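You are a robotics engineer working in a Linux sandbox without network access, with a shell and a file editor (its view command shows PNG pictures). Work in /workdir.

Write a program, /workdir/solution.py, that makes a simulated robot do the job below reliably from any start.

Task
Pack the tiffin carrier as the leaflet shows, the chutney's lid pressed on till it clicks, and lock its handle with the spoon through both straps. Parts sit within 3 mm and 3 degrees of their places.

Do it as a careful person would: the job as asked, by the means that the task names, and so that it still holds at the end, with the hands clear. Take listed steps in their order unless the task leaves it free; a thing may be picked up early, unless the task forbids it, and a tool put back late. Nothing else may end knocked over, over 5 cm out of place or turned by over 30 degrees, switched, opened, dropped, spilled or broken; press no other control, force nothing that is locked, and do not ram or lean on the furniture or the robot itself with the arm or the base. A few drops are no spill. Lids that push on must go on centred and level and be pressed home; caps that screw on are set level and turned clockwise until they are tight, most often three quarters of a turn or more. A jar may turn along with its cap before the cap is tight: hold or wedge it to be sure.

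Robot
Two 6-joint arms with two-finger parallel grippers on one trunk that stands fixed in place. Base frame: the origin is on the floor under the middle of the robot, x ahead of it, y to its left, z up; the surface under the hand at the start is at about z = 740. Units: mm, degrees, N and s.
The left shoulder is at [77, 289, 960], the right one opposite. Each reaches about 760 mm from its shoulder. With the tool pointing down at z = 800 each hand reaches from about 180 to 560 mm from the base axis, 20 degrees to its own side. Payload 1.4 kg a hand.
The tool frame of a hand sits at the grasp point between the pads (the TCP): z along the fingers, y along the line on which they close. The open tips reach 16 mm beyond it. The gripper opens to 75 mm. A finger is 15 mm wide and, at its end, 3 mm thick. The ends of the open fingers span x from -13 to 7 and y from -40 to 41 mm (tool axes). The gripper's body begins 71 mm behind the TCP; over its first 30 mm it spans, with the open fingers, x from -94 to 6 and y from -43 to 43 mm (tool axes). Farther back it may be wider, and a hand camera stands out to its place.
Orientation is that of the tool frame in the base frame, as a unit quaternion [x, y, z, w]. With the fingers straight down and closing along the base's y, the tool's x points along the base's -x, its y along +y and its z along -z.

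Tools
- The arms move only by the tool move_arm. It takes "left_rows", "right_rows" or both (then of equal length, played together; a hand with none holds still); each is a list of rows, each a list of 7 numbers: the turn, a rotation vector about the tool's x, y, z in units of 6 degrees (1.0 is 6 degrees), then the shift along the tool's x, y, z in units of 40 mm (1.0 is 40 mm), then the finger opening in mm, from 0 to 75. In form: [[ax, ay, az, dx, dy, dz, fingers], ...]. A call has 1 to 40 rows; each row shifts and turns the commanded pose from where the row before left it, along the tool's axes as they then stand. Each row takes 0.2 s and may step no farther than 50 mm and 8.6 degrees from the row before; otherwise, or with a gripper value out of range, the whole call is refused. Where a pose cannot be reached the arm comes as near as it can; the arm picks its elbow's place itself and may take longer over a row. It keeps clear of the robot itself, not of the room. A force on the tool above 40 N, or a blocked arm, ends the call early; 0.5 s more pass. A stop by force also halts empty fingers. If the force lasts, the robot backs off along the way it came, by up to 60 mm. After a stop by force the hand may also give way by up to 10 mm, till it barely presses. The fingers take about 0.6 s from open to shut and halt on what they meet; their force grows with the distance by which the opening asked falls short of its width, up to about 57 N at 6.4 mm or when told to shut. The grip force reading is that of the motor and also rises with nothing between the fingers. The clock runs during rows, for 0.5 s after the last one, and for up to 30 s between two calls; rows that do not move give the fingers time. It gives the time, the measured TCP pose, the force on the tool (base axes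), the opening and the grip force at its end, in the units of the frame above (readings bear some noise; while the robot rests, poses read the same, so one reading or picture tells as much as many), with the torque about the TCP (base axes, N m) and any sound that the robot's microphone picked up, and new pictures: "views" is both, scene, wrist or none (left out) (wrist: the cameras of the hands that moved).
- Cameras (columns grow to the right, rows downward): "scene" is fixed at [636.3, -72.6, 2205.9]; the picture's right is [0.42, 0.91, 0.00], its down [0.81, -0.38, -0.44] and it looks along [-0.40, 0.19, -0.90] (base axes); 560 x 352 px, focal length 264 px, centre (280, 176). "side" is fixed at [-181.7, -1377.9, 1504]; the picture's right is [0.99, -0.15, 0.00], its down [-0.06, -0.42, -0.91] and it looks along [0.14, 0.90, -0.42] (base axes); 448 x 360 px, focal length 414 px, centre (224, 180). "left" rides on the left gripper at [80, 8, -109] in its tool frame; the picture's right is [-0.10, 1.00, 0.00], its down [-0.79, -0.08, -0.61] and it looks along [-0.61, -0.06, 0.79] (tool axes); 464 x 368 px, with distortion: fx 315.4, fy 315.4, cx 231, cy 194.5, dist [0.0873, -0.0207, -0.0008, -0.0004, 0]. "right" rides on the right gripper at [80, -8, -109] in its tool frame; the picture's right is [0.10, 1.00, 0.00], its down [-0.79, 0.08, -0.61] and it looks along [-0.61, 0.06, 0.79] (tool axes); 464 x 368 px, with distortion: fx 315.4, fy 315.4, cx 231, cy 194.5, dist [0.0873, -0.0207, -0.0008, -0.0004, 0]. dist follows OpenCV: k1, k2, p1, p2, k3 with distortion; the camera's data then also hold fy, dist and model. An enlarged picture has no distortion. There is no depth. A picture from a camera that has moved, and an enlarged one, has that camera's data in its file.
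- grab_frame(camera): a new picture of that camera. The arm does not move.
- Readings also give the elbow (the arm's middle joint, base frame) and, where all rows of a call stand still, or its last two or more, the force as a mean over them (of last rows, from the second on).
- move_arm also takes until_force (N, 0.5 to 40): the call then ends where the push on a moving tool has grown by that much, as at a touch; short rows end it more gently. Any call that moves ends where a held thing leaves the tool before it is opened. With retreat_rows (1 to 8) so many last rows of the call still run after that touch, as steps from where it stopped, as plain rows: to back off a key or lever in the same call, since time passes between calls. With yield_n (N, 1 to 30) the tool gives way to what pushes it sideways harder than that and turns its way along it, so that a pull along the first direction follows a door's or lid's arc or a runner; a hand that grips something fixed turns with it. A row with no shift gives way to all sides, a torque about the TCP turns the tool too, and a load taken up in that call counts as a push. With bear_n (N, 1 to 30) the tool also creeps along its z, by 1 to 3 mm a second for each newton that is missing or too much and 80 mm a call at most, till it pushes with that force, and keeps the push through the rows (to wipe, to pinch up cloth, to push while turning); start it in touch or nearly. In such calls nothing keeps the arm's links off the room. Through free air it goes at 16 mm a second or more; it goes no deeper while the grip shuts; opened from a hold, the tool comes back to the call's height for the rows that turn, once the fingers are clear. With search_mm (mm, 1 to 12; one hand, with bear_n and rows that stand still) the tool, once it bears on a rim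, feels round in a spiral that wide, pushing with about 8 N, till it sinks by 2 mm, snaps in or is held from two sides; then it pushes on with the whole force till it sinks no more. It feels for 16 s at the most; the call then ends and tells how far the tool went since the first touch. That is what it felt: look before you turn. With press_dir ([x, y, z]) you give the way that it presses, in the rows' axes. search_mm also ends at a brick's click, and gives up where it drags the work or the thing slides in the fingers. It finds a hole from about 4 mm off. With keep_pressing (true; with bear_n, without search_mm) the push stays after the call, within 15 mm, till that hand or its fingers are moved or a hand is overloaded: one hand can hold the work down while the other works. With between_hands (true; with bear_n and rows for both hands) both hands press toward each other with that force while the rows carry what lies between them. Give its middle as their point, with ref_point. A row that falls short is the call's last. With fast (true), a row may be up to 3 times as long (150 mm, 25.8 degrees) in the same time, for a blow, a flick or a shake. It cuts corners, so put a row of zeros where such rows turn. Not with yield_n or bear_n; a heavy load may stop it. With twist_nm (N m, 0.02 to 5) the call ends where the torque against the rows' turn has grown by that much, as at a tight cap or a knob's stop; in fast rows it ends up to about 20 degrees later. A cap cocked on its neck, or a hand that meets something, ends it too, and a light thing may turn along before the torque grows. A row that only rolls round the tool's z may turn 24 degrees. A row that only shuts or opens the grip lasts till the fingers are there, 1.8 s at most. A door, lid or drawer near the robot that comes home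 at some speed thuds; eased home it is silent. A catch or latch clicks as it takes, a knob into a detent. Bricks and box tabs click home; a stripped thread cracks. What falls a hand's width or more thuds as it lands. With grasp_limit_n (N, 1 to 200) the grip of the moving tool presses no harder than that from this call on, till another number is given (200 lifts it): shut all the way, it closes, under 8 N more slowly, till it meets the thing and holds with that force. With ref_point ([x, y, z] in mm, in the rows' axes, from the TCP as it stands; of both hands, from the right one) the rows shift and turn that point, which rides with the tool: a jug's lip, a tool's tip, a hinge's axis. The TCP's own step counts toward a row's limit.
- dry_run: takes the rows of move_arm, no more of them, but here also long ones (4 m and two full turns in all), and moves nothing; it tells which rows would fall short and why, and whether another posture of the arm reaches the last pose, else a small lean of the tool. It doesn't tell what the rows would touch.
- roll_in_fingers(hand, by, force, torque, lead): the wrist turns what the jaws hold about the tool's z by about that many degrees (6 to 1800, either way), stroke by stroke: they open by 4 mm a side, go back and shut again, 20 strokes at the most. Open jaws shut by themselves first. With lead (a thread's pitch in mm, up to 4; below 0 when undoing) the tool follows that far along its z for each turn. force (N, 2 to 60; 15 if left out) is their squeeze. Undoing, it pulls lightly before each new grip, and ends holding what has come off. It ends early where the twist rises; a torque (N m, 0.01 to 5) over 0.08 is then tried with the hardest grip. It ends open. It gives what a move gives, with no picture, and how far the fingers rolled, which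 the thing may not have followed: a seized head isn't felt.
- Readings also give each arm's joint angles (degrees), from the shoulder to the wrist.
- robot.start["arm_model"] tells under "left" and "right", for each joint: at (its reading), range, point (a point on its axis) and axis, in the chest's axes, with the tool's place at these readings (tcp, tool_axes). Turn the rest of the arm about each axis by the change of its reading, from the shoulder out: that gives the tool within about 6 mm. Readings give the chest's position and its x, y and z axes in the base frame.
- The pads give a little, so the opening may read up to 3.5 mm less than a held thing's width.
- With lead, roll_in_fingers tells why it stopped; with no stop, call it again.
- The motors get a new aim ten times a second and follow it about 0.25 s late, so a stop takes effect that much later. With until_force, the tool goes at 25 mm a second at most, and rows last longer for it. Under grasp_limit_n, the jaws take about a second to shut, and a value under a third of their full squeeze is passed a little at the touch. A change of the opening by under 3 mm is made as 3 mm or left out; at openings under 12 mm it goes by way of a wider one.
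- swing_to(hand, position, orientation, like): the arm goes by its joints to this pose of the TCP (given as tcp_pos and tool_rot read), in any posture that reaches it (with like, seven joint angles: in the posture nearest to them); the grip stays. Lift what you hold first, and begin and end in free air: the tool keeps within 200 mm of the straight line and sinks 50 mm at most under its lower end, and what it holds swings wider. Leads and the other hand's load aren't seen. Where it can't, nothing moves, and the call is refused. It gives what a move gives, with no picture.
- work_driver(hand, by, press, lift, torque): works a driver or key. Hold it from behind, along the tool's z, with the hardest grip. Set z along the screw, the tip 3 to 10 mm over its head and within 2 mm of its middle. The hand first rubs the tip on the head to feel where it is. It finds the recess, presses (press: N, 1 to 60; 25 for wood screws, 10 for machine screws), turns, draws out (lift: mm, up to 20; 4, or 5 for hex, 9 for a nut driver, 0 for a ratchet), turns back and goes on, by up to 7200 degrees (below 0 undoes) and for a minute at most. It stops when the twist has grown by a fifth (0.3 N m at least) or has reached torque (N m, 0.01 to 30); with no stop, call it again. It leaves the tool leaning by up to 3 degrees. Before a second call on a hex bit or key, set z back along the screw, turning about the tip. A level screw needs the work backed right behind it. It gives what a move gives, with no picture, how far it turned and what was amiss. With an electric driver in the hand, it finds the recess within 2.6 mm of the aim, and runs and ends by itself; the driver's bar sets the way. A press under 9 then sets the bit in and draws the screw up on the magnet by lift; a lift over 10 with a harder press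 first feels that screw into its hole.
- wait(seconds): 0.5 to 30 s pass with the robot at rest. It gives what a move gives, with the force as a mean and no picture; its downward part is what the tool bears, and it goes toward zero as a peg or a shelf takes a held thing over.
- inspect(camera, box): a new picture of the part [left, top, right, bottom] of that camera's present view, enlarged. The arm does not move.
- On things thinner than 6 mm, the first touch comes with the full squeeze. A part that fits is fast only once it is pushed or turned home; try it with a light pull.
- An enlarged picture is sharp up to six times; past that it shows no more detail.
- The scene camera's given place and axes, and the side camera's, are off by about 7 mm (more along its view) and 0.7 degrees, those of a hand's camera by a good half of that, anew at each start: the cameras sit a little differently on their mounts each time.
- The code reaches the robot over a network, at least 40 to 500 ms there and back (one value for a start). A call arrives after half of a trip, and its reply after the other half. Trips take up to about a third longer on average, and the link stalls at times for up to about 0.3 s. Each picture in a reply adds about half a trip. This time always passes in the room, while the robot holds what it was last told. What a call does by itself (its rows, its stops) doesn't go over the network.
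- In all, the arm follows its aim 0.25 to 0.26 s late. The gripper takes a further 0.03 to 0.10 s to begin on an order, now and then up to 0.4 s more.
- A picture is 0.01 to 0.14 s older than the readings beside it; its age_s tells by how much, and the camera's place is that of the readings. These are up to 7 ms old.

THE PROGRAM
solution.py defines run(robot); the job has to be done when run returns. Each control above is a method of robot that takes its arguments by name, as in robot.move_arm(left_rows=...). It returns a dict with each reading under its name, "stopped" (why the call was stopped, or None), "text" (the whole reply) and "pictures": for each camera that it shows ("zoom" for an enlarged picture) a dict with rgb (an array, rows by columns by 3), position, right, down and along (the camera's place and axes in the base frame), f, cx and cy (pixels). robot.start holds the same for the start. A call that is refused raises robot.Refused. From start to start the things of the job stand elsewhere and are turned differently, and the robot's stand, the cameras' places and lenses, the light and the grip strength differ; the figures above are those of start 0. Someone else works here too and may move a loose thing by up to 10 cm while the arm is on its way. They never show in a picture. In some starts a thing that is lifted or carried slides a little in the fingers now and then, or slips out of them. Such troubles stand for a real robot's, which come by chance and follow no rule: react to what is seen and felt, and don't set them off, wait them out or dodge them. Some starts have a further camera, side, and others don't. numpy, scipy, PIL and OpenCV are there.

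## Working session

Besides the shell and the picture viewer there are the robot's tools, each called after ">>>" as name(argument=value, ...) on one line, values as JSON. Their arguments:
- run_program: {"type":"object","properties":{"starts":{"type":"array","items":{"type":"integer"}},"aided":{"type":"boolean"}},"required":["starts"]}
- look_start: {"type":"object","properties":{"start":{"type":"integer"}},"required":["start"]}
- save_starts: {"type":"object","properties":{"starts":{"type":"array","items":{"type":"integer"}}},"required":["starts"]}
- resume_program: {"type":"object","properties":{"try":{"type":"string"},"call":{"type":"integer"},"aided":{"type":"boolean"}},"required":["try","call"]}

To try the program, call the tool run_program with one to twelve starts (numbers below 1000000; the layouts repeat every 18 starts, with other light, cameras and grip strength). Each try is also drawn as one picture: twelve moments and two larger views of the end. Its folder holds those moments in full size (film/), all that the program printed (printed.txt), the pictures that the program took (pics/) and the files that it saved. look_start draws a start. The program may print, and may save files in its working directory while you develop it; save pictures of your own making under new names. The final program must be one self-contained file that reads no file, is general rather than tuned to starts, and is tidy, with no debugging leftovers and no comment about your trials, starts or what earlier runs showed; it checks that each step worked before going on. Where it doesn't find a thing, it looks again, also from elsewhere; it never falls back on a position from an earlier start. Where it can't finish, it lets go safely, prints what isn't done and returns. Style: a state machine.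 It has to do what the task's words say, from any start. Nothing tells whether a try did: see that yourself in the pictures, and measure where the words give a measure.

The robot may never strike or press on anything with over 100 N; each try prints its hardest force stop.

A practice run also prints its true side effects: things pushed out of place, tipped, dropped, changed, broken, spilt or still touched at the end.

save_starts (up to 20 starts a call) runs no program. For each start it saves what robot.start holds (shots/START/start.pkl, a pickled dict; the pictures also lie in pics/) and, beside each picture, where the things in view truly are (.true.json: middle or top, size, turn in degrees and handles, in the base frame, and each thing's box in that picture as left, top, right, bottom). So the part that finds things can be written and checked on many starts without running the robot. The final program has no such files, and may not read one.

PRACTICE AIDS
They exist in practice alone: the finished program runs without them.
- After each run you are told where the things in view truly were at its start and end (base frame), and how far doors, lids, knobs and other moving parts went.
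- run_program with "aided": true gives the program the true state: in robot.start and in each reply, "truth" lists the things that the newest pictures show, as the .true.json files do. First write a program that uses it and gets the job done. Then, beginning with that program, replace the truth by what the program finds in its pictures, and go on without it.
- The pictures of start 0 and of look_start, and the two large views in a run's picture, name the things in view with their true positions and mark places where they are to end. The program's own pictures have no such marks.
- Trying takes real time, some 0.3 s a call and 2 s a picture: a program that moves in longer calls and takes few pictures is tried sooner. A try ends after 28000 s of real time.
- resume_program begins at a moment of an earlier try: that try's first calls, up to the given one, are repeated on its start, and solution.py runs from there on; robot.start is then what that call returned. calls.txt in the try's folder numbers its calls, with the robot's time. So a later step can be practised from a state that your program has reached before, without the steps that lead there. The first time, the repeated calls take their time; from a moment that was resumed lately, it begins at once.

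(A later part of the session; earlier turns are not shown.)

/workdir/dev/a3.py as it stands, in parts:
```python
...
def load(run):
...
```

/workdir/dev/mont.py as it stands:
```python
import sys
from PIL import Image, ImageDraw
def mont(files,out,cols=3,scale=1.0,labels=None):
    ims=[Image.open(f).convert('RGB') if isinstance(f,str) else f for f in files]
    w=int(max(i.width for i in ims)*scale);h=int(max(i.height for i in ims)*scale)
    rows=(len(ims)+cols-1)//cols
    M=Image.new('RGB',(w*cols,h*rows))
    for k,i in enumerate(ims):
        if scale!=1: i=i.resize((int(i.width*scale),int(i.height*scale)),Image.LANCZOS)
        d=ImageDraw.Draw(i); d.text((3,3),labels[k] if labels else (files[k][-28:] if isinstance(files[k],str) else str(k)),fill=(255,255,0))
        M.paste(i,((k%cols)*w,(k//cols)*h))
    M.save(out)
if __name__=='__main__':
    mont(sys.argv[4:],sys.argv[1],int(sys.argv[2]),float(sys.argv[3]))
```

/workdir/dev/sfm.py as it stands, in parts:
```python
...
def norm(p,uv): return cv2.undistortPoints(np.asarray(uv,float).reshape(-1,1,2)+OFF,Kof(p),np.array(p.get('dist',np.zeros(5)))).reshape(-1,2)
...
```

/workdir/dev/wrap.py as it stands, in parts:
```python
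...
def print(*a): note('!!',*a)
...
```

>>> run_program(starts=[183,184,185,186,187,188,189,190,191,192,193,194])

```text
start 183: the program ran to its end; ended at 2304 s after 1080 calls; force stops 0; side effects: none; picture: runs/085_start183/film.png
truly, at the start (base frame, mm): carrier frame middle [479.0, -60.0, 824.0], turned -101.0 degrees; tiffin tin middle [347.0, 101.0, 763.0], turned 86.0 degrees; tiffin tin middle [327.0, 260.0, 763.0], turned 80.0 degrees; tiffin tin middle [497.0, 312.0, 763.0], turned 102.0 degrees; shallow tiffin lid middle [502.0, 133.0, 748.0], turned 83.0 degrees; fried paddu dumpling middle [377.0, -216.0, 757.0], turned -18.0 degrees; fried paddu dumpling middle [376.0, -307.0, 757.0], turned -94.0 degrees; fried paddu dumpling middle [314.0, -379.0, 757.0], turned -13.0 degrees; fried paddu dumpling middle [394.0, -446.0, 753.0], turned 131.0 degrees; small idli middle [361.0, -111.0, 750.0], turned 1.0 degrees; small idli middle [394.0, -382.0, 754.0], turned 98.0 degrees; small idli middle [515.0, -195.0, 754.0], turned 161.0 degrees; boondi laddu middle [593.0, -413.0, 755.0], turned -156.0 degrees; boondi laddu middle [516.0, -404.0, 759.0], turned 54.0 degrees; chutney cup middle [321.0, -33.0, 754.0], turned -24.0 degrees; carrier handle middle [662.0, 201.0, 763.0], turned -86.0 degrees
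truly, at the end (base frame, mm): carrier frame middle [479.0, -61.0, 824.0], turned -101.0 degrees; tiffin tin middle [480.0, -61.0, 767.0], turned 74.0 degrees; tiffin tin middle [480.0, -61.0, 809.0], turned -44.0 degrees; tiffin tin middle [480.0, -62.0, 851.0], turned 47.0 degrees; shallow tiffin lid middle [479.0, -63.0, 878.0], turned 80.0 degrees; fried paddu dumpling middle [453.0, -80.0, 761.0], turned -13.0 degrees; fried paddu dumpling middle [497.0, -88.0, 761.0], turned -100.0 degrees; fried paddu dumpling middle [462.0, -35.0, 761.0], turned -2.0 degrees; fried paddu dumpling middle [505.0, -43.0, 761.0], turned -164.0 degrees; small idli middle [470.0, -32.0, 800.0], turned -170.0 degrees; small idli middle [460.0, -82.0, 800.0], turned -108.0 degrees; small idli middle [508.0, -66.0, 800.0], turned 140.0 degrees; boondi laddu middle [459.0, -33.0, 847.0], turned -35.0 degrees; boondi laddu middle [451.0, -79.0, 847.0], turned 14.0 degrees; chutney cup middle [496.0, -65.0, 846.0], turned -73.0 degrees; carrier handle middle [479.0, -61.0, 910.0], turned -101.0 degrees
The carrier is packed and locked.

start 184: the program ran to its end; ended at 2597 s after 1132 calls; force stops 0; side effects: none; picture: runs/085_start184/film.png
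truly, at the start (base frame, mm): carrier frame middle [466.0, 66.0, 824.0], turned -92.0 degrees; tiffin tin middle [351.0, 227.0, 763.0], turned 95.0 degrees; tiffin tin middle [341.0, 396.0, 763.0], turned 100.0 degrees; tiffin tin middle [508.0, 407.0, 763.0], turned 79.0 degrees; shallow tiffin lid middle [521.0, 228.0, 748.0], turned 96.0 degrees; fried paddu dumpling middle [340.0, -53.0, 755.0], turned -58.0 degrees; fried paddu dumpling middle [508.0, -262.0, 757.0], turned 59.0 degrees; fried paddu dumpling middle [328.0, -300.0, 757.0], turned -14.0 degrees; fried paddu dumpling middle [412.0, -64.0, 757.0], turned 44.0 degrees; small idli middle [423.0, -252.0, 754.0], turned 85.0 degrees; small idli middle [401.0, -320.0, 754.0], turned -83.0 degrees; small idli middle [487.0, -110.0, 754.0], turned 138.0 degrees; boondi laddu middle [489.0, -190.0, 759.0], turned 175.0 degrees; boondi laddu middle [598.0, -298.0, 755.0], turned 101.0 degrees; chutney cup middle [637.0, 7.0, 754.0], turned 81.0 degrees; carrier handle middle [646.0, 257.0, 763.0], turned 83.0 degrees
truly, at the end (base frame, mm): carrier frame middle [466.0, 66.0, 824.0], turned -92.0 degrees; tiffin tin middle [466.0, 66.0, 809.0], turned -21.0 degrees; tiffin tin middle [466.0, 67.0, 767.0], turned -51.0 degrees; tiffin tin middle [466.0, 67.0, 851.0], turned 72.0 degrees; shallow tiffin lid middle [466.0, 66.0, 879.0], turned 29.0 degrees; fried paddu dumpling middle [490.0, 89.0, 761.0], turned 124.0 degrees; small idli middle [453.0, 91.0, 800.0], turned 20.0 degrees; small idli middle [451.0, 42.0, 800.0], turned -174.0 degrees; small idli middle [496.0, 65.0, 800.0], turned 177.0 degrees; boondi laddu middle [441.0, 42.0, 847.0], turned 107.0 degrees; boondi laddu middle [444.0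, 92.0, 847.0], turned -151.0 degrees; chutney cup middle [483.0, 66.0, 846.0], turned 45.0 degrees; carrier handle middle [466.0, 65.0, 911.0], turned 87.0 degrees; long locking spoon middle [467.0, 50.0, 890.0], turned -93.0 degrees; noodle sieve middle [543.0, 615.0, 746.0], turned 90.0 degrees; leaf-lined tray middle [409.0, -191.0, 742.0], turned -89.0 degrees
Setback: the idli is not where it was
The carrier is packed and locked.

start 185: the program ran to its end; ended at 2714 s after 1154 calls; force stops 0; side effects: none; picture: runs/085_start185/film.png
truly, at the start (base frame, mm): carrier frame middle [441.0, -73.0, 824.0], turned -77.0 degrees; tiffin tin middle [278.0, 93.0, 763.0], turned 92.0 degrees; tiffin tin middle [300.0, 290.0, 763.0], turned 92.0 degrees; tiffin tin middle [633.0, 309.0, 763.0], turned -92.0 degrees; shallow tiffin lid middle [454.0, 159.0, 748.0], turned 82.0 degrees; fried paddu dumpling middle [305.0, -185.0, 757.0], turned 57.0 degrees; fried paddu dumpling middle [303.0, -422.0, 757.0], turned 45.0 degrees; fried paddu dumpling middle [373.0, -446.0, 753.0], turned 80.0 degrees; fried paddu dumpling middle [579.0, -5.0, 753.0], turned 32.0 degrees; small idli middle [373.0, -300.0, 754.0], turned 63.0 degrees; small idli middle [508.0, -357.0, 753.0], turned -83.0 degrees; small idli middle [374.0, -224.0, 754.0], turned 160.0 degrees; boondi laddu middle [668.0, -337.0, 755.0], turned -45.0 degrees; boondi laddu middle [569.0, -402.0, 755.0], turned 21.0 degrees; chutney cup middle [293.0, -17.0, 754.0], turned 103.0 degrees; carrier handle middle [577.0, 136.0, 763.0], turned -107.0 degrees
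truly, at the end (base frame, mm): carrier frame middle [441.0, -74.0, 824.0], turned -76.0 degrees; tiffin tin middle [441.0, -73.0, 767.0], turned 41.0 degrees; tiffin tin middle [442.0, -73.0, 809.0], turned -43.0 degrees; tiffin tin middle [442.0, -74.0, 851.0], turned -152.0 degrees; shallow tiffin lid middle [441.0, -75.0, 878.0], turned 81.0 degrees; fried paddu dumpling middle [426.0, -100.0, 761.0], turned 40.0 degrees; fried paddu dumpling middle [414.0, -57.0, 761.0], turned 100.0 degrees; fried paddu dumpling middle [457.0, -46.0, 761.0], turned 134.0 degrees; fried paddu dumpling middle [468.0, -90.0, 761.0], turned 32.0 degrees; small idli middle [422.0, -52.0, 800.0], turned -72.0 degrees; small idli middle [471.0, -66.0, 800.0], turned -57.0 degrees; small idli middle [433.0, -102.0, 800.0], turned -46.0 degrees; boondi laddu middle [425.0, -102.0, 847.0], turned -31.0 degrees; boondi laddu middle [412.0, -57.0, 847.0], turned 117.0 degrees; chutney cup middle [459.0, -69.0, 846.0], turned 53.0 degrees; carrier handle middle [441.0, -73.0, 910.0], turned -76.0 degrees
The carrier is packed and locked.

start 186: the program ran to its end; ended at 3164 s after 1393 calls; force stops 0; side effects: none; picture: runs/085_start186/film.png
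truly, at the start (base frame, mm): carrier frame middle [457.0, 52.0, 824.0], turned 109.0 degrees; tiffin tin middle [252.0, 209.0, 763.0], turned 102.0 degrees; tiffin tin middle [303.0, 388.0, 763.0], turned 78.0 degrees; tiffin tin middle [466.0, 432.0, 763.0], turned 100.0 degrees; shallow tiffin lid middle [406.0, 214.0, 748.0], turned 89.0 degrees; fried paddu dumpling middle [221.0, -131.0, 757.0], turned -81.0 degrees; fried paddu dumpling middle [252.0, -347.0, 755.0], turned 117.0 degrees; fried paddu dumpling middle [372.0, -116.0, 757.0], turned 73.0 degrees; fried paddu dumpling middle [289.0, -93.0, 757.0], turned -44.0 degrees; small idli middle [307.0, -204.0, 754.0], turned 67.0 degrees; small idli middle [314.0, -284.0, 754.0], turned 104.0 degrees; small idli middle [557.0, -281.0, 750.0], turned 3.0 degrees; boondi laddu middle [387.0, -198.0, 759.0], turned 178.0 degrees; boondi laddu middle [232.0, -265.0, 759.0], turned 147.0 degrees; chutney cup middle [217.0, 88.0, 754.0], turned 63.0 degrees; carrier handle middle [521.0, 232.0, 763.0], turned -79.0 degrees
truly, at the end (base frame, mm): carrier frame middle [457.0, 52.0, 824.0], turned 109.0 degrees; tiffin tin middle [457.0, 53.0, 809.0], turned -27.0 degrees; tiffin tin middle [457.0, 52.0, 767.0], turned -82.0 degrees; tiffin tin middle [458.0, 54.0, 851.0], turned 18.0 degrees; shallow tiffin lid middle [457.0, 53.0, 878.0], turned 72.0 degrees; fried paddu dumpling middle [471.0, 81.0, 761.0], turned -122.0 degrees; fried paddu dumpling middle [485.0, 37.0, 761.0], turned 170.0 degrees; fried paddu dumpling middle [444.0, 23.0, 761.0], turned 72.0 degrees; fried paddu dumpling middle [430.0, 66.0, 761.0], turned -75.0 degrees; small idli middle [435.0, 72.0, 800.0], turned 159.0 degrees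; small idli middle [452.0, 24.0, 800.0], turned -147.0 degrees; small idli middle [484.0, 62.0, 800.0], turned 21.0 degrees; boondi laddu middle [427.0, 66.0, 847.0], turned -64.0 degrees; boondi laddu middle [443.0, 22.0, 847.0], turned -48.0 degrees; chutney cup middle [475.0, 58.0, 846.0], turned -47.0 degrees; carrier handle middle [458.0, 52.0, 910.0], turned -71.0 degrees
Setback: the tin is held up
Setback: the right arm cannot reach there
The carrier is packed and locked.

start 187: the program ran to its end; ended at 2385 s after 1024 calls; force stops 0; side effects: none; picture: runs/085_start187/film.png
truly, at the start (base frame, mm): carrier frame middle [485.0, 157.0, 824.0], turned -169.0 degrees; tiffin tin middle [235.0, 307.0, 763.0], turned 105.0 degrees; tiffin tin middle [262.0, 477.0, 763.0], turned -1.0 degrees; tiffin tin middle [436.0, 560.0, 763.0], turned 2.0 degrees; shallow tiffin lid middle [401.0, 345.0, 748.0], turned 89.0 degrees; fried paddu dumpling middle [230.0, 0.0, 757.0], turned -88.0 degrees; fried paddu dumpling middle [313.0, 43.0, 757.0], turned -19.0 degrees; fried paddu dumpling middle [235.0, -97.0, 757.0], turned 109.0 degrees; fried paddu dumpling middle [329.0, -88.0, 757.0], turned -63.0 degrees; small idli middle [405.0, -163.0, 754.0], turned 141.0 degrees; small idli middle [493.0, -205.0, 750.0], turned 167.0 degrees; small idli middle [411.0, 10.0, 754.0], turned 172.0 degrees; boondi laddu middle [386.0, -87.0, 759.0], turned 171.0 degrees; boondi laddu middle [594.0, -182.0, 755.0], turned -121.0 degrees; chutney cup middle [238.0, 192.0, 754.0], turned 90.0 degrees; carrier handle middle [562.0, 389.0, 763.0], turned 96.0 degrees
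truly, at the end (base frame, mm): carrier frame middle [485.0, 157.0, 824.0], turned -168.0 degrees; tiffin tin middle [485.0, 157.0, 809.0], turned -120.0 degrees; tiffin tin middle [485.0, 158.0, 767.0], turned 11.0 degrees; tiffin tin middle [485.0, 157.0, 851.0], turned 0.0 degrees; shallow tiffin lid middle [484.0, 156.0, 878.0], turned 75.0 degrees; fried paddu dumpling middle [466.0, 129.0, 761.0], turned -101.0 degrees; fried paddu dumpling middle [457.0, 175.0, 761.0], turned -133.0 degrees; fried paddu dumpling middle [503.0, 184.0, 761.0], turned -40.0 degrees; fried paddu dumpling middle [512.0, 139.0, 761.0], turned -44.0 degrees; small idli middle [491.0, 127.0, 800.0], turned 112.0 degrees; small idli middle [506.0, 176.0, 800.0], turned -137.0 degrees; small idli middle [458.0, 165.0, 800.0], turned -56.0 degrees; boondi laddu middle [457.0, 175.0, 847.0], turned -59.0 degrees; boondi laddu middle [503.0, 185.0, 847.0], turned 85.0 degrees; chutney cup middle [487.0, 139.0, 846.0], turned 102.0 degrees; carrier handle middle [484.0, 156.0, 910.0], turned 12.0 degrees
Setback: the tin is held up
The carrier is packed and locked.

start 188: the program ran to its end; ended at 2553 s after 1091 calls; force stops 0; side effects: none; picture: runs/085_start188/film.png
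truly, at the start (base frame, mm): carrier frame middle [452.0, 81.0, 824.0], turned -93.0 degrees; tiffin tin middle [279.0, 251.0, 763.0], turned 104.0 degrees; tiffin tin middle [299.0, 444.0, 763.0], turned 68.0 degrees; tiffin tin middle [515.0, 525.0, 763.0], turned -7.0 degrees; shallow tiffin lid middle [484.0, 283.0, 748.0], turned 101.0 degrees; fried paddu dumpling middle [314.0, -15.0, 757.0], turned 147.0 degrees; fried paddu dumpling middle [305.0, -156.0, 757.0], turned 91.0 degrees; fried paddu dumpling middle [548.0, -241.0, 753.0], turned 8.0 degrees; fried paddu dumpling middle [614.0, 140.0, 753.0], turned 90.0 degrees; small idli middle [380.0, -143.0, 754.0], turned 63.0 degrees; small idli middle [465.0, -213.0, 754.0], turned -2.0 degrees; small idli middle [460.0, -32.0, 754.0], turned 109.0 degrees; boondi laddu middle [460.0, -143.0, 759.0], turned 174.0 degrees; boondi laddu middle [642.0, -224.0, 755.0], turned 76.0 degrees; chutney cup middle [305.0, 135.0, 754.0], turned -178.0 degrees; carrier handle middle [688.0, 378.0, 763.0], turned 0.0 degrees
truly, at the end (base frame, mm): carrier frame middle [452.0, 81.0, 824.0], turned -93.0 degrees; tiffin tin middle [452.0, 80.0, 809.0], turned -43.0 degrees; tiffin tin middle [452.0, 80.0, 767.0], turned -84.0 degrees; tiffin tin middle [452.0, 81.0, 851.0], turned -21.0 degrees; shallow tiffin lid middle [452.0, 80.0, 879.0], turned 62.0 degrees; fried paddu dumpling middle [430.0, 58.0, 761.0], turned 133.0 degrees; fried paddu dumpling middle [432.0, 104.0, 761.0], turned -130.0 degrees; fried paddu dumpling middle [475.0, 103.0, 761.0], turned 69.0 degrees; fried paddu dumpling middle [473.0, 57.0, 761.0], turned 72.0 degrees; small idli middle [438.0, 55.0, 800.0], turned 33.0 degrees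; small idli middle [439.0, 105.0, 800.0], turned 0.0 degrees; small idli middle [483.0, 79.0, 800.0], turned 37.0 degrees; boondi laddu middle [428.0, 57.0, 847.0], turned 105.0 degrees; boondi laddu middle [430.0, 105.0, 847.0], turned 179.0 degrees; chutney cup middle [470.0, 79.0, 846.0], turned -81.0 degrees; carrier handle middle [452.0, 80.0, 911.0], turned -93.0 degrees
Setback: the paddu is not where it was
The carrier is packed and locked.

start 189: the program ran to its end; ended at 2587 s after 1026 calls; force stops 0; side effects: none; picture: runs/085_start189/film.png
truly, at the start (base frame, mm): carrier frame middle [498.0, -5.0, 824.0], turned 88.0 degrees; tiffin tin middle [286.0, 159.0, 763.0], turned 90.0 degrees; tiffin tin middle [271.0, 311.0, 763.0], turned 88.0 degrees; tiffin tin middle [443.0, 345.0, 763.0], turned 65.0 degrees; shallow tiffin lid middle [454.0, 155.0, 748.0], turned 83.0 degrees; fried paddu dumpling middle [475.0, -270.0, 757.0], turned 145.0 degrees; fried paddu dumpling middle [360.0, -336.0, 757.0], turned -145.0 degrees; fried paddu dumpling middle [282.0, -377.0, 755.0], turned 160.0 degrees; fried paddu dumpling middle [337.0, -115.0, 757.0], turned -172.0 degrees; small idli middle [351.0, -239.0, 754.0], turned 60.0 degrees; small idli middle [653.0, -350.0, 750.0], turned 77.0 degrees; small idli middle [365.0, -24.0, 750.0], turned 62.0 degrees; boondi laddu middle [632.0, -282.0, 755.0], turned 87.0 degrees; boondi laddu middle [427.0, -366.0, 759.0], turned 78.0 degrees; chutney cup middle [274.0, 55.0, 754.0], turned -175.0 degrees; carrier handle middle [563.0, 220.0, 763.0], turned -90.0 degrees
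truly, at the end (base frame, mm): carrier frame middle [498.0, -5.0, 824.0], turned 88.0 degrees; tiffin tin middle [497.0, -5.0, 767.0], turned 37.0 degrees; tiffin tin middle [497.0, -6.0, 851.0], turned -53.0 degrees; tiffin tin middle [497.0, -6.0, 809.0], turned 25.0 degrees; shallow tiffin lid middle [497.0, -6.0, 878.0], turned 91.0 degrees; fried paddu dumpling middle [521.0, 16.0, 761.0], turned -151.0 degrees; fried paddu dumpling middle [476.0, 18.0, 761.0], turned -107.0 degrees; fried paddu dumpling middle [519.0, -31.0, 761.0], turned 117.0 degrees; fried paddu dumpling middle [474.0, -28.0, 761.0], turned 141.0 degrees; small idli middle [481.0, -30.0, 800.0], turned -167.0 degrees; small idli middle [528.0, -6.0, 800.0], turned 74.0 degrees; small idli middle [483.0, 22.0, 800.0], turned 60.0 degrees; boondi laddu middle [476.0, 18.0, 847.0], turned 119.0 degrees; boondi laddu middle [472.0, -28.0, 847.0], turned 86.0 degrees; chutney cup middle [517.0, -6.0, 846.0], turned 114.0 degrees; carrier handle middle [499.0, -6.0, 910.0], turned -92.0 degrees
The carrier is packed and locked.

start 190: the program ran to its end; ended at 2761 s after 1171 calls; force stops 0; side effects: none; picture: runs/085_start190/film.png
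truly, at the start (base frame, mm): carrier frame middle [432.0, 100.0, 824.0], turned -87.0 degrees; tiffin tin middle [270.0, 282.0, 763.0], turned 92.0 degrees; tiffin tin middle [287.0, 429.0, 763.0], turned 89.0 degrees; tiffin tin middle [494.0, 515.0, 763.0], turned 99.0 degrees; shallow tiffin lid middle [452.0, 291.0, 748.0], turned 103.0 degrees; fried paddu dumpling middle [292.0, -62.0, 757.0], turned -86.0 degrees; fried paddu dumpling middle [365.0, -18.0, 757.0], turned 37.0 degrees; fried paddu dumpling middle [565.0, -267.0, 753.0], turned -147.0 degrees; fried paddu dumpling middle [544.0, 57.0, 753.0], turned 11.0 degrees; small idli middle [546.0, 150.0, 750.0], turned -103.0 degrees; small idli middle [373.0, -110.0, 754.0], turned -28.0 degrees; small idli middle [294.0, -222.0, 754.0], turned 28.0 degrees; boondi laddu middle [451.0, -144.0, 759.0], turned 173.0 degrees; boondi laddu middle [687.0, -187.0, 755.0], turned -174.0 degrees; chutney cup middle [254.0, 137.0, 754.0], turned 90.0 degrees; carrier handle middle [580.0, 343.0, 763.0], turned -72.0 degrees
truly, at the end (base frame, mm): carrier frame middle [432.0, 100.0, 824.0], turned -87.0 degrees; tiffin tin middle [431.0, 100.0, 851.0], turned -4.0 degrees; tiffin tin middle [432.0, 100.0, 767.0], turned -87.0 degrees; tiffin tin middle [432.0, 101.0, 809.0], turned 63.0 degrees; shallow tiffin lid middle [430.0, 100.0, 878.0], turned 32.0 degrees; fried paddu dumpling middle [455.0, 79.0, 761.0], turned -107.0 degrees; fried paddu dumpling middle [452.0, 124.0, 761.0], turned 65.0 degrees; small idli middle [419.0, 73.0, 800.0], turned -149.0 degrees; boondi laddu middle [409.0, 75.0, 848.0], turned 31.0 degrees; carrier handle middle [433.0, 100.0, 910.0], turned -87.0 degrees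; long locking spoon middle [433.0, 84.0, 890.0], turned -87.0 degrees
Setback: the paddu is held up
Setback: the left arm was stopped: stopped in row 4 (left hand): the held thing left the tool; the commanded pose is now the measured one
Setback: the tin is not where it was
Setback: the right arm was stopped: stopped in row 7 (right hand): the held thing left the tool; the commanded pose is now the measured one
The carrier is packed and locked.

start 191: the program ran to its end; ended at 3456 s after 1631 calls; force stops 0; side effects: none; picture: runs/085_start191/film.png
truly, at the start (base frame, mm): carrier frame middle [500.0, 10.0, 824.0], turned -108.0 degrees; tiffin tin middle [339.0, 143.0, 763.0], turned 89.0 degrees; tiffin tin middle [355.0, 292.0, 763.0], turned 80.0 degrees; tiffin tin middle [512.0, 355.0, 763.0], turned 83.0 degrees; shallow tiffin lid middle [550.0, 193.0, 748.0], turned 108.0 degrees; fried paddu dumpling middle [323.0, -156.0, 757.0], turned -84.0 degrees; fried paddu dumpling middle [323.0, -236.0, 757.0], turned -47.0 degrees; fried paddu dumpling middle [324.0, -316.0, 757.0], turned -10.0 degrees; fried paddu dumpling middle [505.0, -355.0, 757.0], turned -35.0 degrees; small idli middle [472.0, -132.0, 754.0], turned -61.0 degrees; small idli middle [417.0, -336.0, 754.0], turned -125.0 degrees; small idli middle [635.0, -354.0, 750.0], turned 63.0 degrees; boondi laddu middle [483.0, -235.0, 759.0], turned 175.0 degrees; boondi laddu middle [365.0, -67.0, 756.0], turned -62.0 degrees; chutney cup middle [294.0, 25.0, 754.0], turned 84.0 degrees; carrier handle middle [727.0, 256.0, 763.0], turned 6.0 degrees
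truly, at the end (base frame, mm): carrier frame middle [499.0, 12.0, 824.0], turned -110.0 degrees; tiffin tin middle [498.0, 12.0, 809.0], turned -13.0 degrees; tiffin tin middle [498.0, 12.0, 767.0], turned -66.0 degrees; tiffin tin middle [498.0, 12.0, 851.0], turned -8.0 degrees; shallow tiffin lid middle [497.0, 13.0, 878.0], turned 81.0 degrees; fried paddu dumpling middle [470.0, -2.0, 761.0], turned -115.0 degrees; fried paddu dumpling middle [488.0, 41.0, 761.0], turned -79.0 degrees; fried paddu dumpling middle [514.0, -18.0, 761.0], turned -170.0 degrees; fried paddu dumpling middle [529.0, 25.0, 761.0], turned 17.0 degrees; small idli middle [476.0, -7.0, 800.0], turned -152.0 degrees; small idli middle [494.0, 42.0, 800.0], turned -116.0 degrees; small idli middle [527.0, 1.0, 800.0], turned 25.0 degrees; boondi laddu middle [484.0, 43.0, 847.0], turned -66.0 degrees; boondi laddu middle [468.0, -2.0, 848.0], turned 122.0 degrees; chutney cup middle [515.0, 6.0, 846.0], turned 144.0 degrees; carrier handle middle [500.0, 12.0, 910.0], turned -109.0 degrees
Setback: the tin is held up
Setback: the idli is not where it was
Setback: the tin is held up
Setback: the spoon has slid in the fingers
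The carrier is packed and locked.

start 192: the program ran to its end; ended at 3070 s after 1348 calls; force stops 0; side effects: none; picture: runs/085_start192/film.png
truly, at the start (base frame, mm): carrier frame middle [490.0, 10.0, 824.0], turned -77.0 degrees; tiffin tin middle [360.0, 174.0, 763.0], turned 84.0 degrees; tiffin tin middle [340.0, 334.0, 763.0], turned 94.0 degrees; tiffin tin middle [540.0, 418.0, 763.0], turned -31.0 degrees; shallow tiffin lid middle [556.0, 171.0, 748.0], turned -81.0 degrees; fried paddu dumpling middle [352.0, -145.0, 757.0], turned -96.0 degrees; fried paddu dumpling middle [508.0, -128.0, 757.0], turned -81.0 degrees; fried paddu dumpling middle [366.0, -222.0, 757.0], turned -103.0 degrees; fried paddu dumpling middle [430.0, -161.0, 757.0], turned 15.0 degrees; small idli middle [514.0, -396.0, 753.0], turned 135.0 degrees; small idli middle [431.0, -288.0, 754.0], turned -6.0 degrees; small idli middle [501.0, -233.0, 754.0], turned -83.0 degrees; boondi laddu middle [667.0, -255.0, 755.0], turned 119.0 degrees; boondi laddu middle [723.0, -325.0, 755.0], turned 136.0 degrees; chutney cup middle [355.0, 50.0, 754.0], turned 86.0 degrees; carrier handle middle [666.0, 33.0, 763.0], turned 86.0 degrees
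truly, at the end (base frame, mm): carrier frame middle [490.0, 10.0, 824.0], turned -77.0 degrees; tiffin tin middle [491.0, 9.0, 809.0], turned 113.0 degrees; tiffin tin middle [490.0, 9.0, 767.0], turned -43.0 degrees; tiffin tin middle [491.0, 10.0, 851.0], turned -92.0 degrees; shallow tiffin lid middle [490.0, 9.0, 878.0], turned -73.0 degrees; fried paddu dumpling middle [474.0, -18.0, 761.0], turned -104.0 degrees; fried paddu dumpling middle [518.0, -9.0, 761.0], turned -75.0 degrees; fried paddu dumpling middle [464.0, 26.0, 761.0], turned -71.0 degrees; fried paddu dumpling middle [507.0, 37.0, 761.0], turned 68.0 degrees; small idli middle [519.0, 16.0, 800.0], turned 157.0 degrees; small idli middle [471.0, 30.0, 800.0], turned -99.0 degrees; small idli middle [481.0, -20.0, 800.0], turned -91.0 degrees; boondi laddu middle [462.0, 27.0, 847.0], turned -69.0 degrees; boondi laddu middle [472.0, -20.0, 847.0], turned -120.0 degrees; chutney cup middle [507.0, 13.0, 846.0], turned 29.0 degrees; carrier handle middle [491.0, 9.0, 910.0], turned 103.0 degrees
Setback: the tin is not where it was
Setback: the spoon has slid in the fingers
The carrier is packed and locked.

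start 193: the program ran to its end; ended at 3329 s after 1420 calls; force stops 0; side effects: none; picture: runs/085_start193/film.png
truly, at the start (base frame, mm): carrier frame middle [446.0, 111.0, 824.0], turned -111.0 degrees; tiffin tin middle [271.0, 256.0, 763.0], turned 91.0 degrees; tiffin tin middle [276.0, 402.0, 763.0], turned 95.0 degrees; tiffin tin middle [444.0, 423.0, 763.0], turned 97.0 degrees; shallow tiffin lid middle [437.0, 273.0, 748.0], turned 87.0 degrees; fried paddu dumpling middle [296.0, -102.0, 757.0], turned 91.0 degrees; fried paddu dumpling middle [297.0, -179.0, 757.0], turned -119.0 degrees; fried paddu dumpling middle [314.0, -256.0, 757.0], turned -91.0 degrees; fried paddu dumpling middle [380.0, -23.0, 757.0], turned -146.0 degrees; small idli middle [575.0, -272.0, 750.0], turned 57.0 degrees; small idli middle [390.0, -251.0, 754.0], turned 56.0 degrees; small idli middle [584.0, 183.0, 750.0], turned 91.0 degrees; boondi laddu middle [451.0, -149.0, 759.0], turned 174.0 degrees; boondi laddu middle [476.0, -297.0, 755.0], turned -179.0 degrees; chutney cup middle [297.0, 154.0, 754.0], turned 80.0 degrees; carrier handle middle [638.0, 393.0, 763.0], turned 60.0 degrees
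truly, at the end (base frame, mm): carrier frame middle [446.0, 111.0, 824.0], turned -111.0 degrees; tiffin tin middle [447.0, 110.0, 851.0], turned -50.0 degrees; tiffin tin middle [447.0, 110.0, 809.0], turned -97.0 degrees; tiffin tin middle [446.0, 110.0, 767.0], turned 14.0 degrees; shallow tiffin lid middle [448.0, 111.0, 879.0], turned 85.0 degrees; fried paddu dumpling middle [418.0, 97.0, 761.0], turned 55.0 degrees; fried paddu dumpling middle [459.0, 81.0, 761.0], turned -120.0 degrees; fried paddu dumpling middle [476.0, 126.0, 761.0], turned -78.0 degrees; fried paddu dumpling middle [434.0, 140.0, 761.0], turned -81.0 degrees; small idli middle [474.0, 99.0, 800.0], turned -94.0 degrees; small idli middle [442.0, 140.0, 800.0], turned 0.0 degrees; small idli middle [424.0, 92.0, 800.0], turned 6.0 degrees; boondi laddu middle [434.0, 141.0, 847.0], turned -81.0 degrees; boondi laddu middle [416.0, 97.0, 847.0], turned -176.0 degrees; chutney cup middle [464.0, 103.0, 846.0], turned -78.0 degrees; carrier handle middle [447.0, 110.0, 911.0], turned 69.0 degrees
Setback: the right arm was stopped: stopped in row 17 (right hand): the held thing left the tool; the commanded pose is now the measured one
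Setback: the chutney cup is not where it was
Setback: the left arm was stopped: stopped in row 6 (left hand): the held thing left the tool; the commanded pose is now the measured one
The carrier is packed and locked.

start 194: the program ran to its end; ended at 2981 s after 1285 calls; force stops 0; side effects: none; picture: runs/085_start194/film.png
truly, at the start (base frame, mm): carrier frame middle [413.0, 13.0, 824.0], turned -29.0 degrees; tiffin tin middle [298.0, 207.0, 763.0], turned 102.0 degrees; tiffin tin middle [352.0, 429.0, 763.0], turned -118.0 degrees; tiffin tin middle [637.0, 369.0, 763.0], turned 122.0 degrees; shallow tiffin lid middle [465.0, 207.0, 748.0], turned -15.0 degrees; fried paddu dumpling middle [296.0, -115.0, 757.0], turned -87.0 degrees; fried paddu dumpling middle [383.0, -311.0, 757.0], turned -175.0 degrees; fried paddu dumpling middle [307.0, -298.0, 757.0], turned -82.0 degrees; fried paddu dumpling middle [376.0, -118.0, 757.0], turned 24.0 degrees; small idli middle [372.0, -198.0, 754.0], turned 61.0 degrees; small idli middle [566.0, -302.0, 750.0], turned 26.0 degrees; small idli middle [456.0, -121.0, 754.0], turned 135.0 degrees; boondi laddu middle [452.0, -201.0, 759.0], turned 172.0 degrees; boondi laddu middle [442.0, -328.0, 759.0], turned 75.0 degrees; chutney cup middle [261.0, 71.0, 754.0], turned 86.0 degrees; carrier handle middle [607.0, 94.0, 763.0], turned 93.0 degrees
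truly, at the end (base frame, mm): carrier frame middle [413.0, 13.0, 824.0], turned -29.0 degrees; tiffin tin middle [414.0, 13.0, 767.0], turned 148.0 degrees; tiffin tin middle [414.0, 13.0, 809.0], turned 129.0 degrees; tiffin tin middle [414.0, 14.0, 851.0], turned 63.0 degrees; shallow tiffin lid middle [414.0, 13.0, 878.0], turned -155.0 degrees; fried paddu dumpling middle [445.0, 22.0, 761.0], turned 66.0 degrees; fried paddu dumpling middle [383.0, 6.0, 761.0], turned 135.0 degrees; fried paddu dumpling middle [405.0, 44.0, 761.0], turned -61.0 degrees; fried paddu dumpling middle [424.0, -17.0, 761.0], turned -5.0 degrees; small idli middle [398.0, 38.0, 800.0], turned 66.0 degrees; small idli middle [443.0, 14.0, 800.0], turned -125.0 degrees; small idli middle [399.0, -12.0, 800.0], turned -104.0 degrees; boondi laddu middle [404.0, 45.0, 847.0], turned -50.0 degrees; boondi laddu middle [446.0, 24.0, 847.0], turned 52.0 degrees; carrier handle middle [414.0, 13.0, 910.0], turned 151.0 degrees; long locking spoon middle [399.0, 20.0, 890.0], turned 150.0 degrees
Setback: the paddu is not where it was
Setback: the right arm was stopped: stopped in row 8 (right hand): the held thing left the tool; the commanded pose is now the measured one
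Setback: the right arm was stopped: stopped in row 7 (right hand): the held thing left the tool; the commanded pose is now the measured one
Setback: the right arm was stopped: stopped in row 17 (right hand): the held thing left the tool; the commanded pose is now the measured one
The carrier is packed and locked.
```

```bash
cd /workdir; cat > dev/tol.py <<'EOF'
import numpy as np,sys
P=dict(paddu=[(x,y) for x in(-22.9,22.9) for y in(-22.6,22.6)],idli=[(-25.7,-14.8),(25.7,-14.8),(0,29.7)],laddu=[(-24,-24),(24,-24)],cup=[(0,18)])
for l in sys.stdin:
    g=[np.array(x.split(),float) for x in l.split('|')];s,fx,fy,yaw=g[0];best=None
    for y in(yaw,yaw+180):
        c,n=np.cos(np.radians(y)),np.sin(np.radians(y));R=np.array([[c,-n],[n,c]]);o={}
        for k,pts,pl in zip(['stack',*P],g[1:],[[(0,0)],*P.values()]):
            if len(pts): o[k]=np.linalg.norm(((pts.reshape(-1,2)-[fx,fy])@R)[:,None]-pl,axis=2).min(1).max()
        if not best or sum(o.values())<sum(best.values()): best=o
    print(int(s),' '.join('%s %.1f'%kv for kv in best.items()))
EOF
python3 dev/tol.py <<'EOF'
183 479 -61 -101|480 -61 480 -61 480 -62 479 -63 479 -61|453 -80 497 -88 462 -35 505 -43|470 -32 460 -82 508 -66|459 -33 451 -79|496 -65
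184 466 66 -92|466 66 466 67 466 67 466 66 466 65|490 89|453 91 451 42 496 65|441 42 444 92|483 66
185 441 -74 -76|441 -73 442 -73 442 -74 441 -75 441 -73|426 -100 414 -57 457 -46 468 -90|422 -52 471 -66 433 -102|425 -102 412 -57|459 -69
186 457 52 109|457 53 457 52 458 54 457 53 458 52|471 81 485 37 444 23 430 66|435 72 452 24 484 62|427 66 443 22|475 58
187 485 157 -168|485 157 485 158 485 157 484 156 484 156|466 129 457 175 503 184 512 139|491 127 506 176 458 165|457 175 503 185|487 139
188 452 81 -93|452 80 452 80 452 81 452 80 452 80|430 58 432 104 475 103 473 57|438 55 439 105 483 79|428 57 430 105|470 79
189 498 -5 88|497 -5 497 -6 497 -6 497 -6 499 -6|521 16 476 18 519 -31 474 -28|481 -30 528 -6 483 22|476 18 472 -28|517 -6
190 432 100 -87|431 100 432 100 432 101 430 100 433 100|455 79 452 124|419 73|409 75|
191 499 12 -110|498 12 498 12 498 12 497 13 500 12|470 -2 488 41 514 -18 529 25|476 -7 494 42 527 1|484 43 468 -2|515 6
192 490 10 -77|491 9 490 9 491 10 490 9 491 9|474 -18 518 -9 464 26 507 37|519 16 471 30 481 -20|462 27 472 -20|507 13
193 446 111 -111|447 110 447 110 446 110 448 111 447 110|418 97 459 81 476 126 434 140|474 99 442 140 424 92|434 141 416 97|464 103
194 413 13 -29|414 13 414 13 414 14 414 13 414 13|445 22 383 6 405 44 424 -17|398 38 443 14 399 -12|404 45 446 24|
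EOF
ls runs/085_start183 runs/085_start183/film; ls runs/085_start183/pics | tail -6; cmp solution.py dev/final085.py && echo same
```

```text
183 stack 2.0 paddu 1.1 idli 1.5 laddu 1.0 cup 0.9
184 stack 1.0 paddu 1.1 idli 1.5 laddu 1.6 cup 1.2
185 stack 1.4 paddu 2.2 idli 1.7 laddu 1.8 cup 0.8
186 stack 2.2 paddu 1.8 idli 1.3 laddu 1.0 cup 1.0
187 stack 1.4 paddu 1.7 idli 1.7 laddu 0.7 cup 1.8
188 stack 1.0 paddu 2.2 idli 2.5 laddu 1.8 cup 1.1
189 stack 1.4 paddu 2.5 idli 1.4 laddu 2.2 cup 1.1
190 stack 2.0 paddu 1.4 idli 0.7 laddu 0.4
191 stack 2.2 paddu 2.4 idli 0.8 laddu 0.7 cup 0.9
192 stack 1.4 paddu 2.0 idli 2.1 laddu 1.3 cup 1.2
193 stack 2.0 paddu 1.9 idli 1.4 laddu 2.1 cup 2.0
194 stack 1.4 paddu 2.1 idli 1.1 laddu 1.7
runs/085_start183:
calls.txt
film
film.png
pics
printed.txt
solution.py

runs/085_start183/film:
00_0s.png
01_52s.png
02_118s.png
03_193s.png
04_339s.png
05_524s.png
06_814s.png
07_1010s.png
08_1247s.png
09_1540s.png
10_1899s.png
11_2304s.png
985_zoom.json
985_zoom.png
989_zoom.json
989_zoom.png
999_zoom.json
999_zoom.png
same
```

View /workdir/runs/085_start193/film.png

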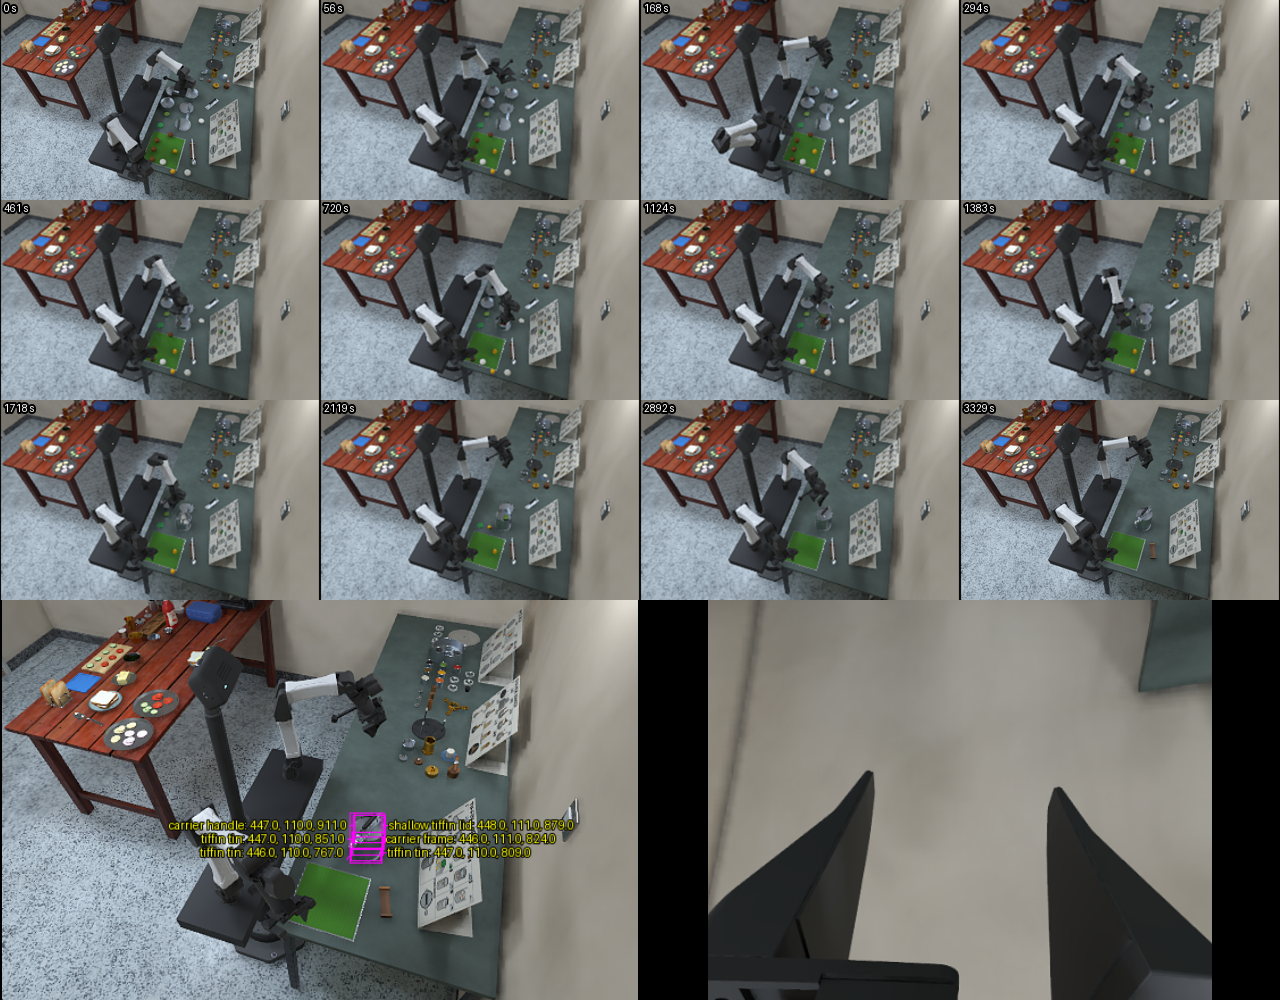

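```bash
cd /workdir; cat > dev/ends.py <<'EOF'
import sys,glob,os;sys.path.insert(0,'/workdir/dev')
from mont import mont
from PIL import Image
ims,lab=[],[]
for d in sorted(glob.glob('/workdir/runs/%s_*'%sys.argv[1])):
    fs=sorted(glob.glob(d+'/pics/*_zoom.png'),key=lambda f:int(os.path.basename(f).split('_')[0]))[-2:]
    ims+=[Image.open(f).convert('RGB').resize((324,257)) for f in fs];lab+=[d[-3:]]*len(fs)
mont(ims,'/workdir/dev/ends%s.png'%sys.argv[1],6,1,lab)
EOF
python3 dev/ends.py 085; tail -3 runs/085_start193/calls.txt | cut -c1-200; grep -ci "click" runs/085_start*/calls.txt | tr '\n' ' '
```

```text
1418 3313.7 s inspect
1419 3321.5 s move_arm
1420 3329.1 s move_arm
runs/085_start183/calls.txt:0 runs/085_start184/calls.txt:0 runs/085_start185/calls.txt:0 runs/085_start186/calls.txt:0 runs/085_start187/calls.txt:0 runs/085_start188/calls.txt:0 runs/085_start189/calls.txt:0 runs/085_start190/calls.txt:0 runs/085_start191/calls.txt:0 runs/085_start192/calls.txt:0 runs/085_start193/calls.txt:0 runs/085_start194/calls.txt:0 
```

View /workdir/dev/ends085.png

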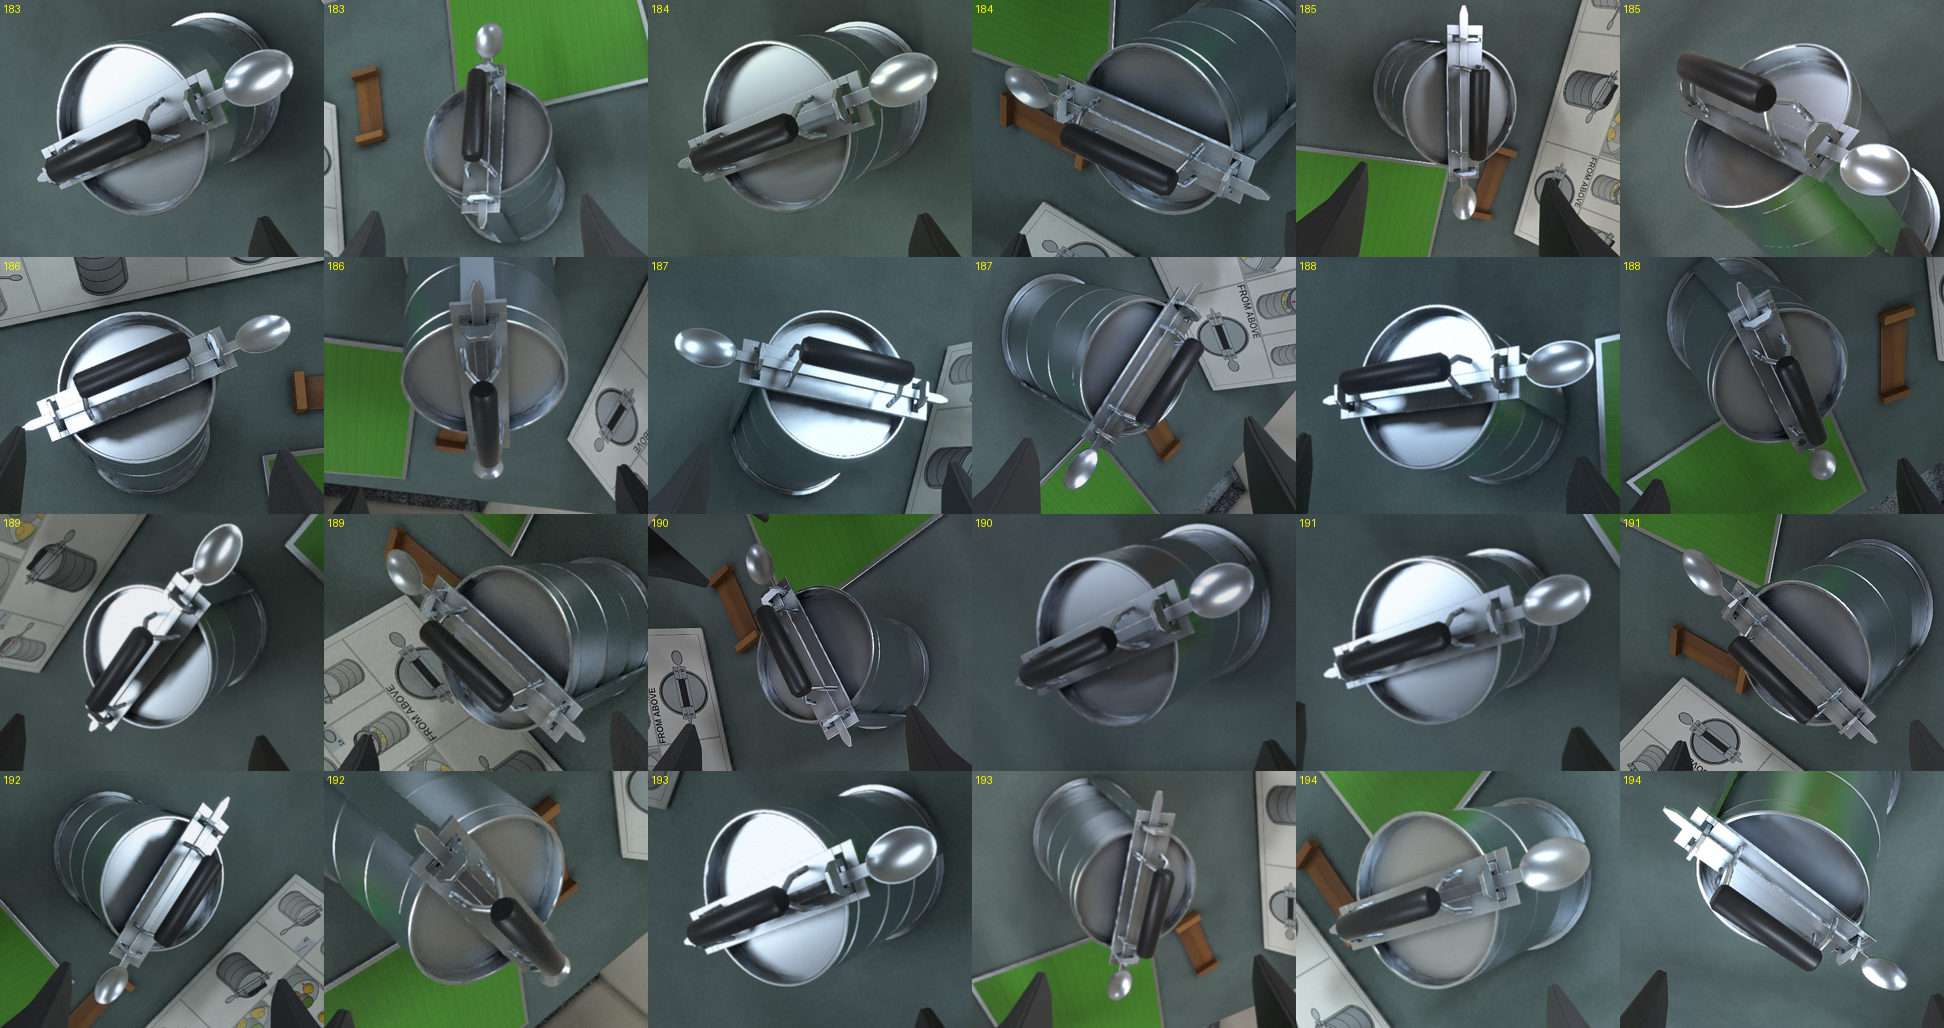

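```bash
cd /workdir; cat > dev/inner.py <<'EOF'
import sys,glob,os,json,numpy as np,cv2;sys.path.insert(0,'/workdir/dev')
from mont import mont
from PIL import Image
P=[(761,20,[(x,y) for x in(-22.9,22.9) for y in(-22.6,22.6)]),(800,23,[(-25.7,-14.8),(25.7,-14.8),(0,29.7)]),(847,17,[(-24,-24),(24,-24)])]
def proj(c,p):
    l=(np.array(p,float)-c['position'])@np.array([c['right'],c['down'],c['along']]).T;return c['f']*l[...,:2]/l[...,2:]+[c['cx'],c['cy']]
ims,lab=[],[]
for s,fx,fy,yaw in((184,466,66,-92),(190,432,100,-87),(194,413,13,-29)):
    best=[None]*3
    for f in sorted(glob.glob('runs/085_start%d/pics/*_zoom.png'%s),key=lambda f:int(os.path.basename(f).split('_')[0])):
        c=json.load(open(f[:-3]+'json'));c=c.get('camera',c) if 'position' not in c else c;im=np.array(Image.open(f).convert('RGB'));h,w=im.shape[:2]
        e=np.array(c['position'])-[fx,fy,800]
        if e[2]/np.linalg.norm(e)<.68: continue
        for y in(yaw,yaw+180):
            a=np.radians(y);R=np.array([[np.cos(a),-np.sin(a)],[np.sin(a),np.cos(a)]])
            for k,(z,r,pl) in enumerate(P):
                pts=np.c_[np.array(pl)@R.T+[fx,fy],[z+11]*len(pl)]
                if k==2: pts=np.r_[pts,[[*(R@[0,18]+[fx,fy]),863]]]
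                u=proj(c,pts).astype(int)
                if (u<0).any() or (u>=[w,h]).any(): continue
                px=im[u[:,1],u[:,0]].astype(float)+1
                ok=[(px[:,0]>1.35*px[:,2]).sum()>=3,(px.min()>120) and not best[2],(px[:2,0]>1.6*px[:2,2]).all() and px[-1,1]>1.3*px[-1,0]][k]
                if ok: best[k]=(best[k] or [])[-1:]+[f]
    for b in best:
        for f in ((b or [])*2)[:2]: ims.append(Image.open(f).convert('RGB').resize((324,257)));lab.append('%d %s'%(s,os.path.basename(f)[:4]))
mont(ims,'/workdir/dev/inner085.png',6,1,lab)
EOF
python3 dev/inner.py; cat runs/085_start*/printed.txt | sed -E 's/row [0-9]+//; s/(left|right) (arm|hand)//g' | cut -c1-80 | sort | uniq -c; cmp solution.py runs/085_start194/solution.py && echo "solution.py is the tested file"; grep -nE "open\(|pickle|json|start [0-9]|trial|debug|TODO" solution.py; wc -l solution.py
```

```text
      1 Setback: the  cannot reach there
      7 Setback: the  was stopped: stopped in  (): the held thing left the tool; the com
      1 Setback: the chutney cup is not where it was
      2 Setback: the idli is not where it was
      1 Setback: the paddu is held up
      2 Setback: the paddu is not where it was
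      2 Setback: the spoon has slid in the fingers
      4 Setback: the tin is held up
      2 Setback: the tin is not where it was
     12 The carrier is packed and locked.
solution.py is the tested file
2489 solution.py
```

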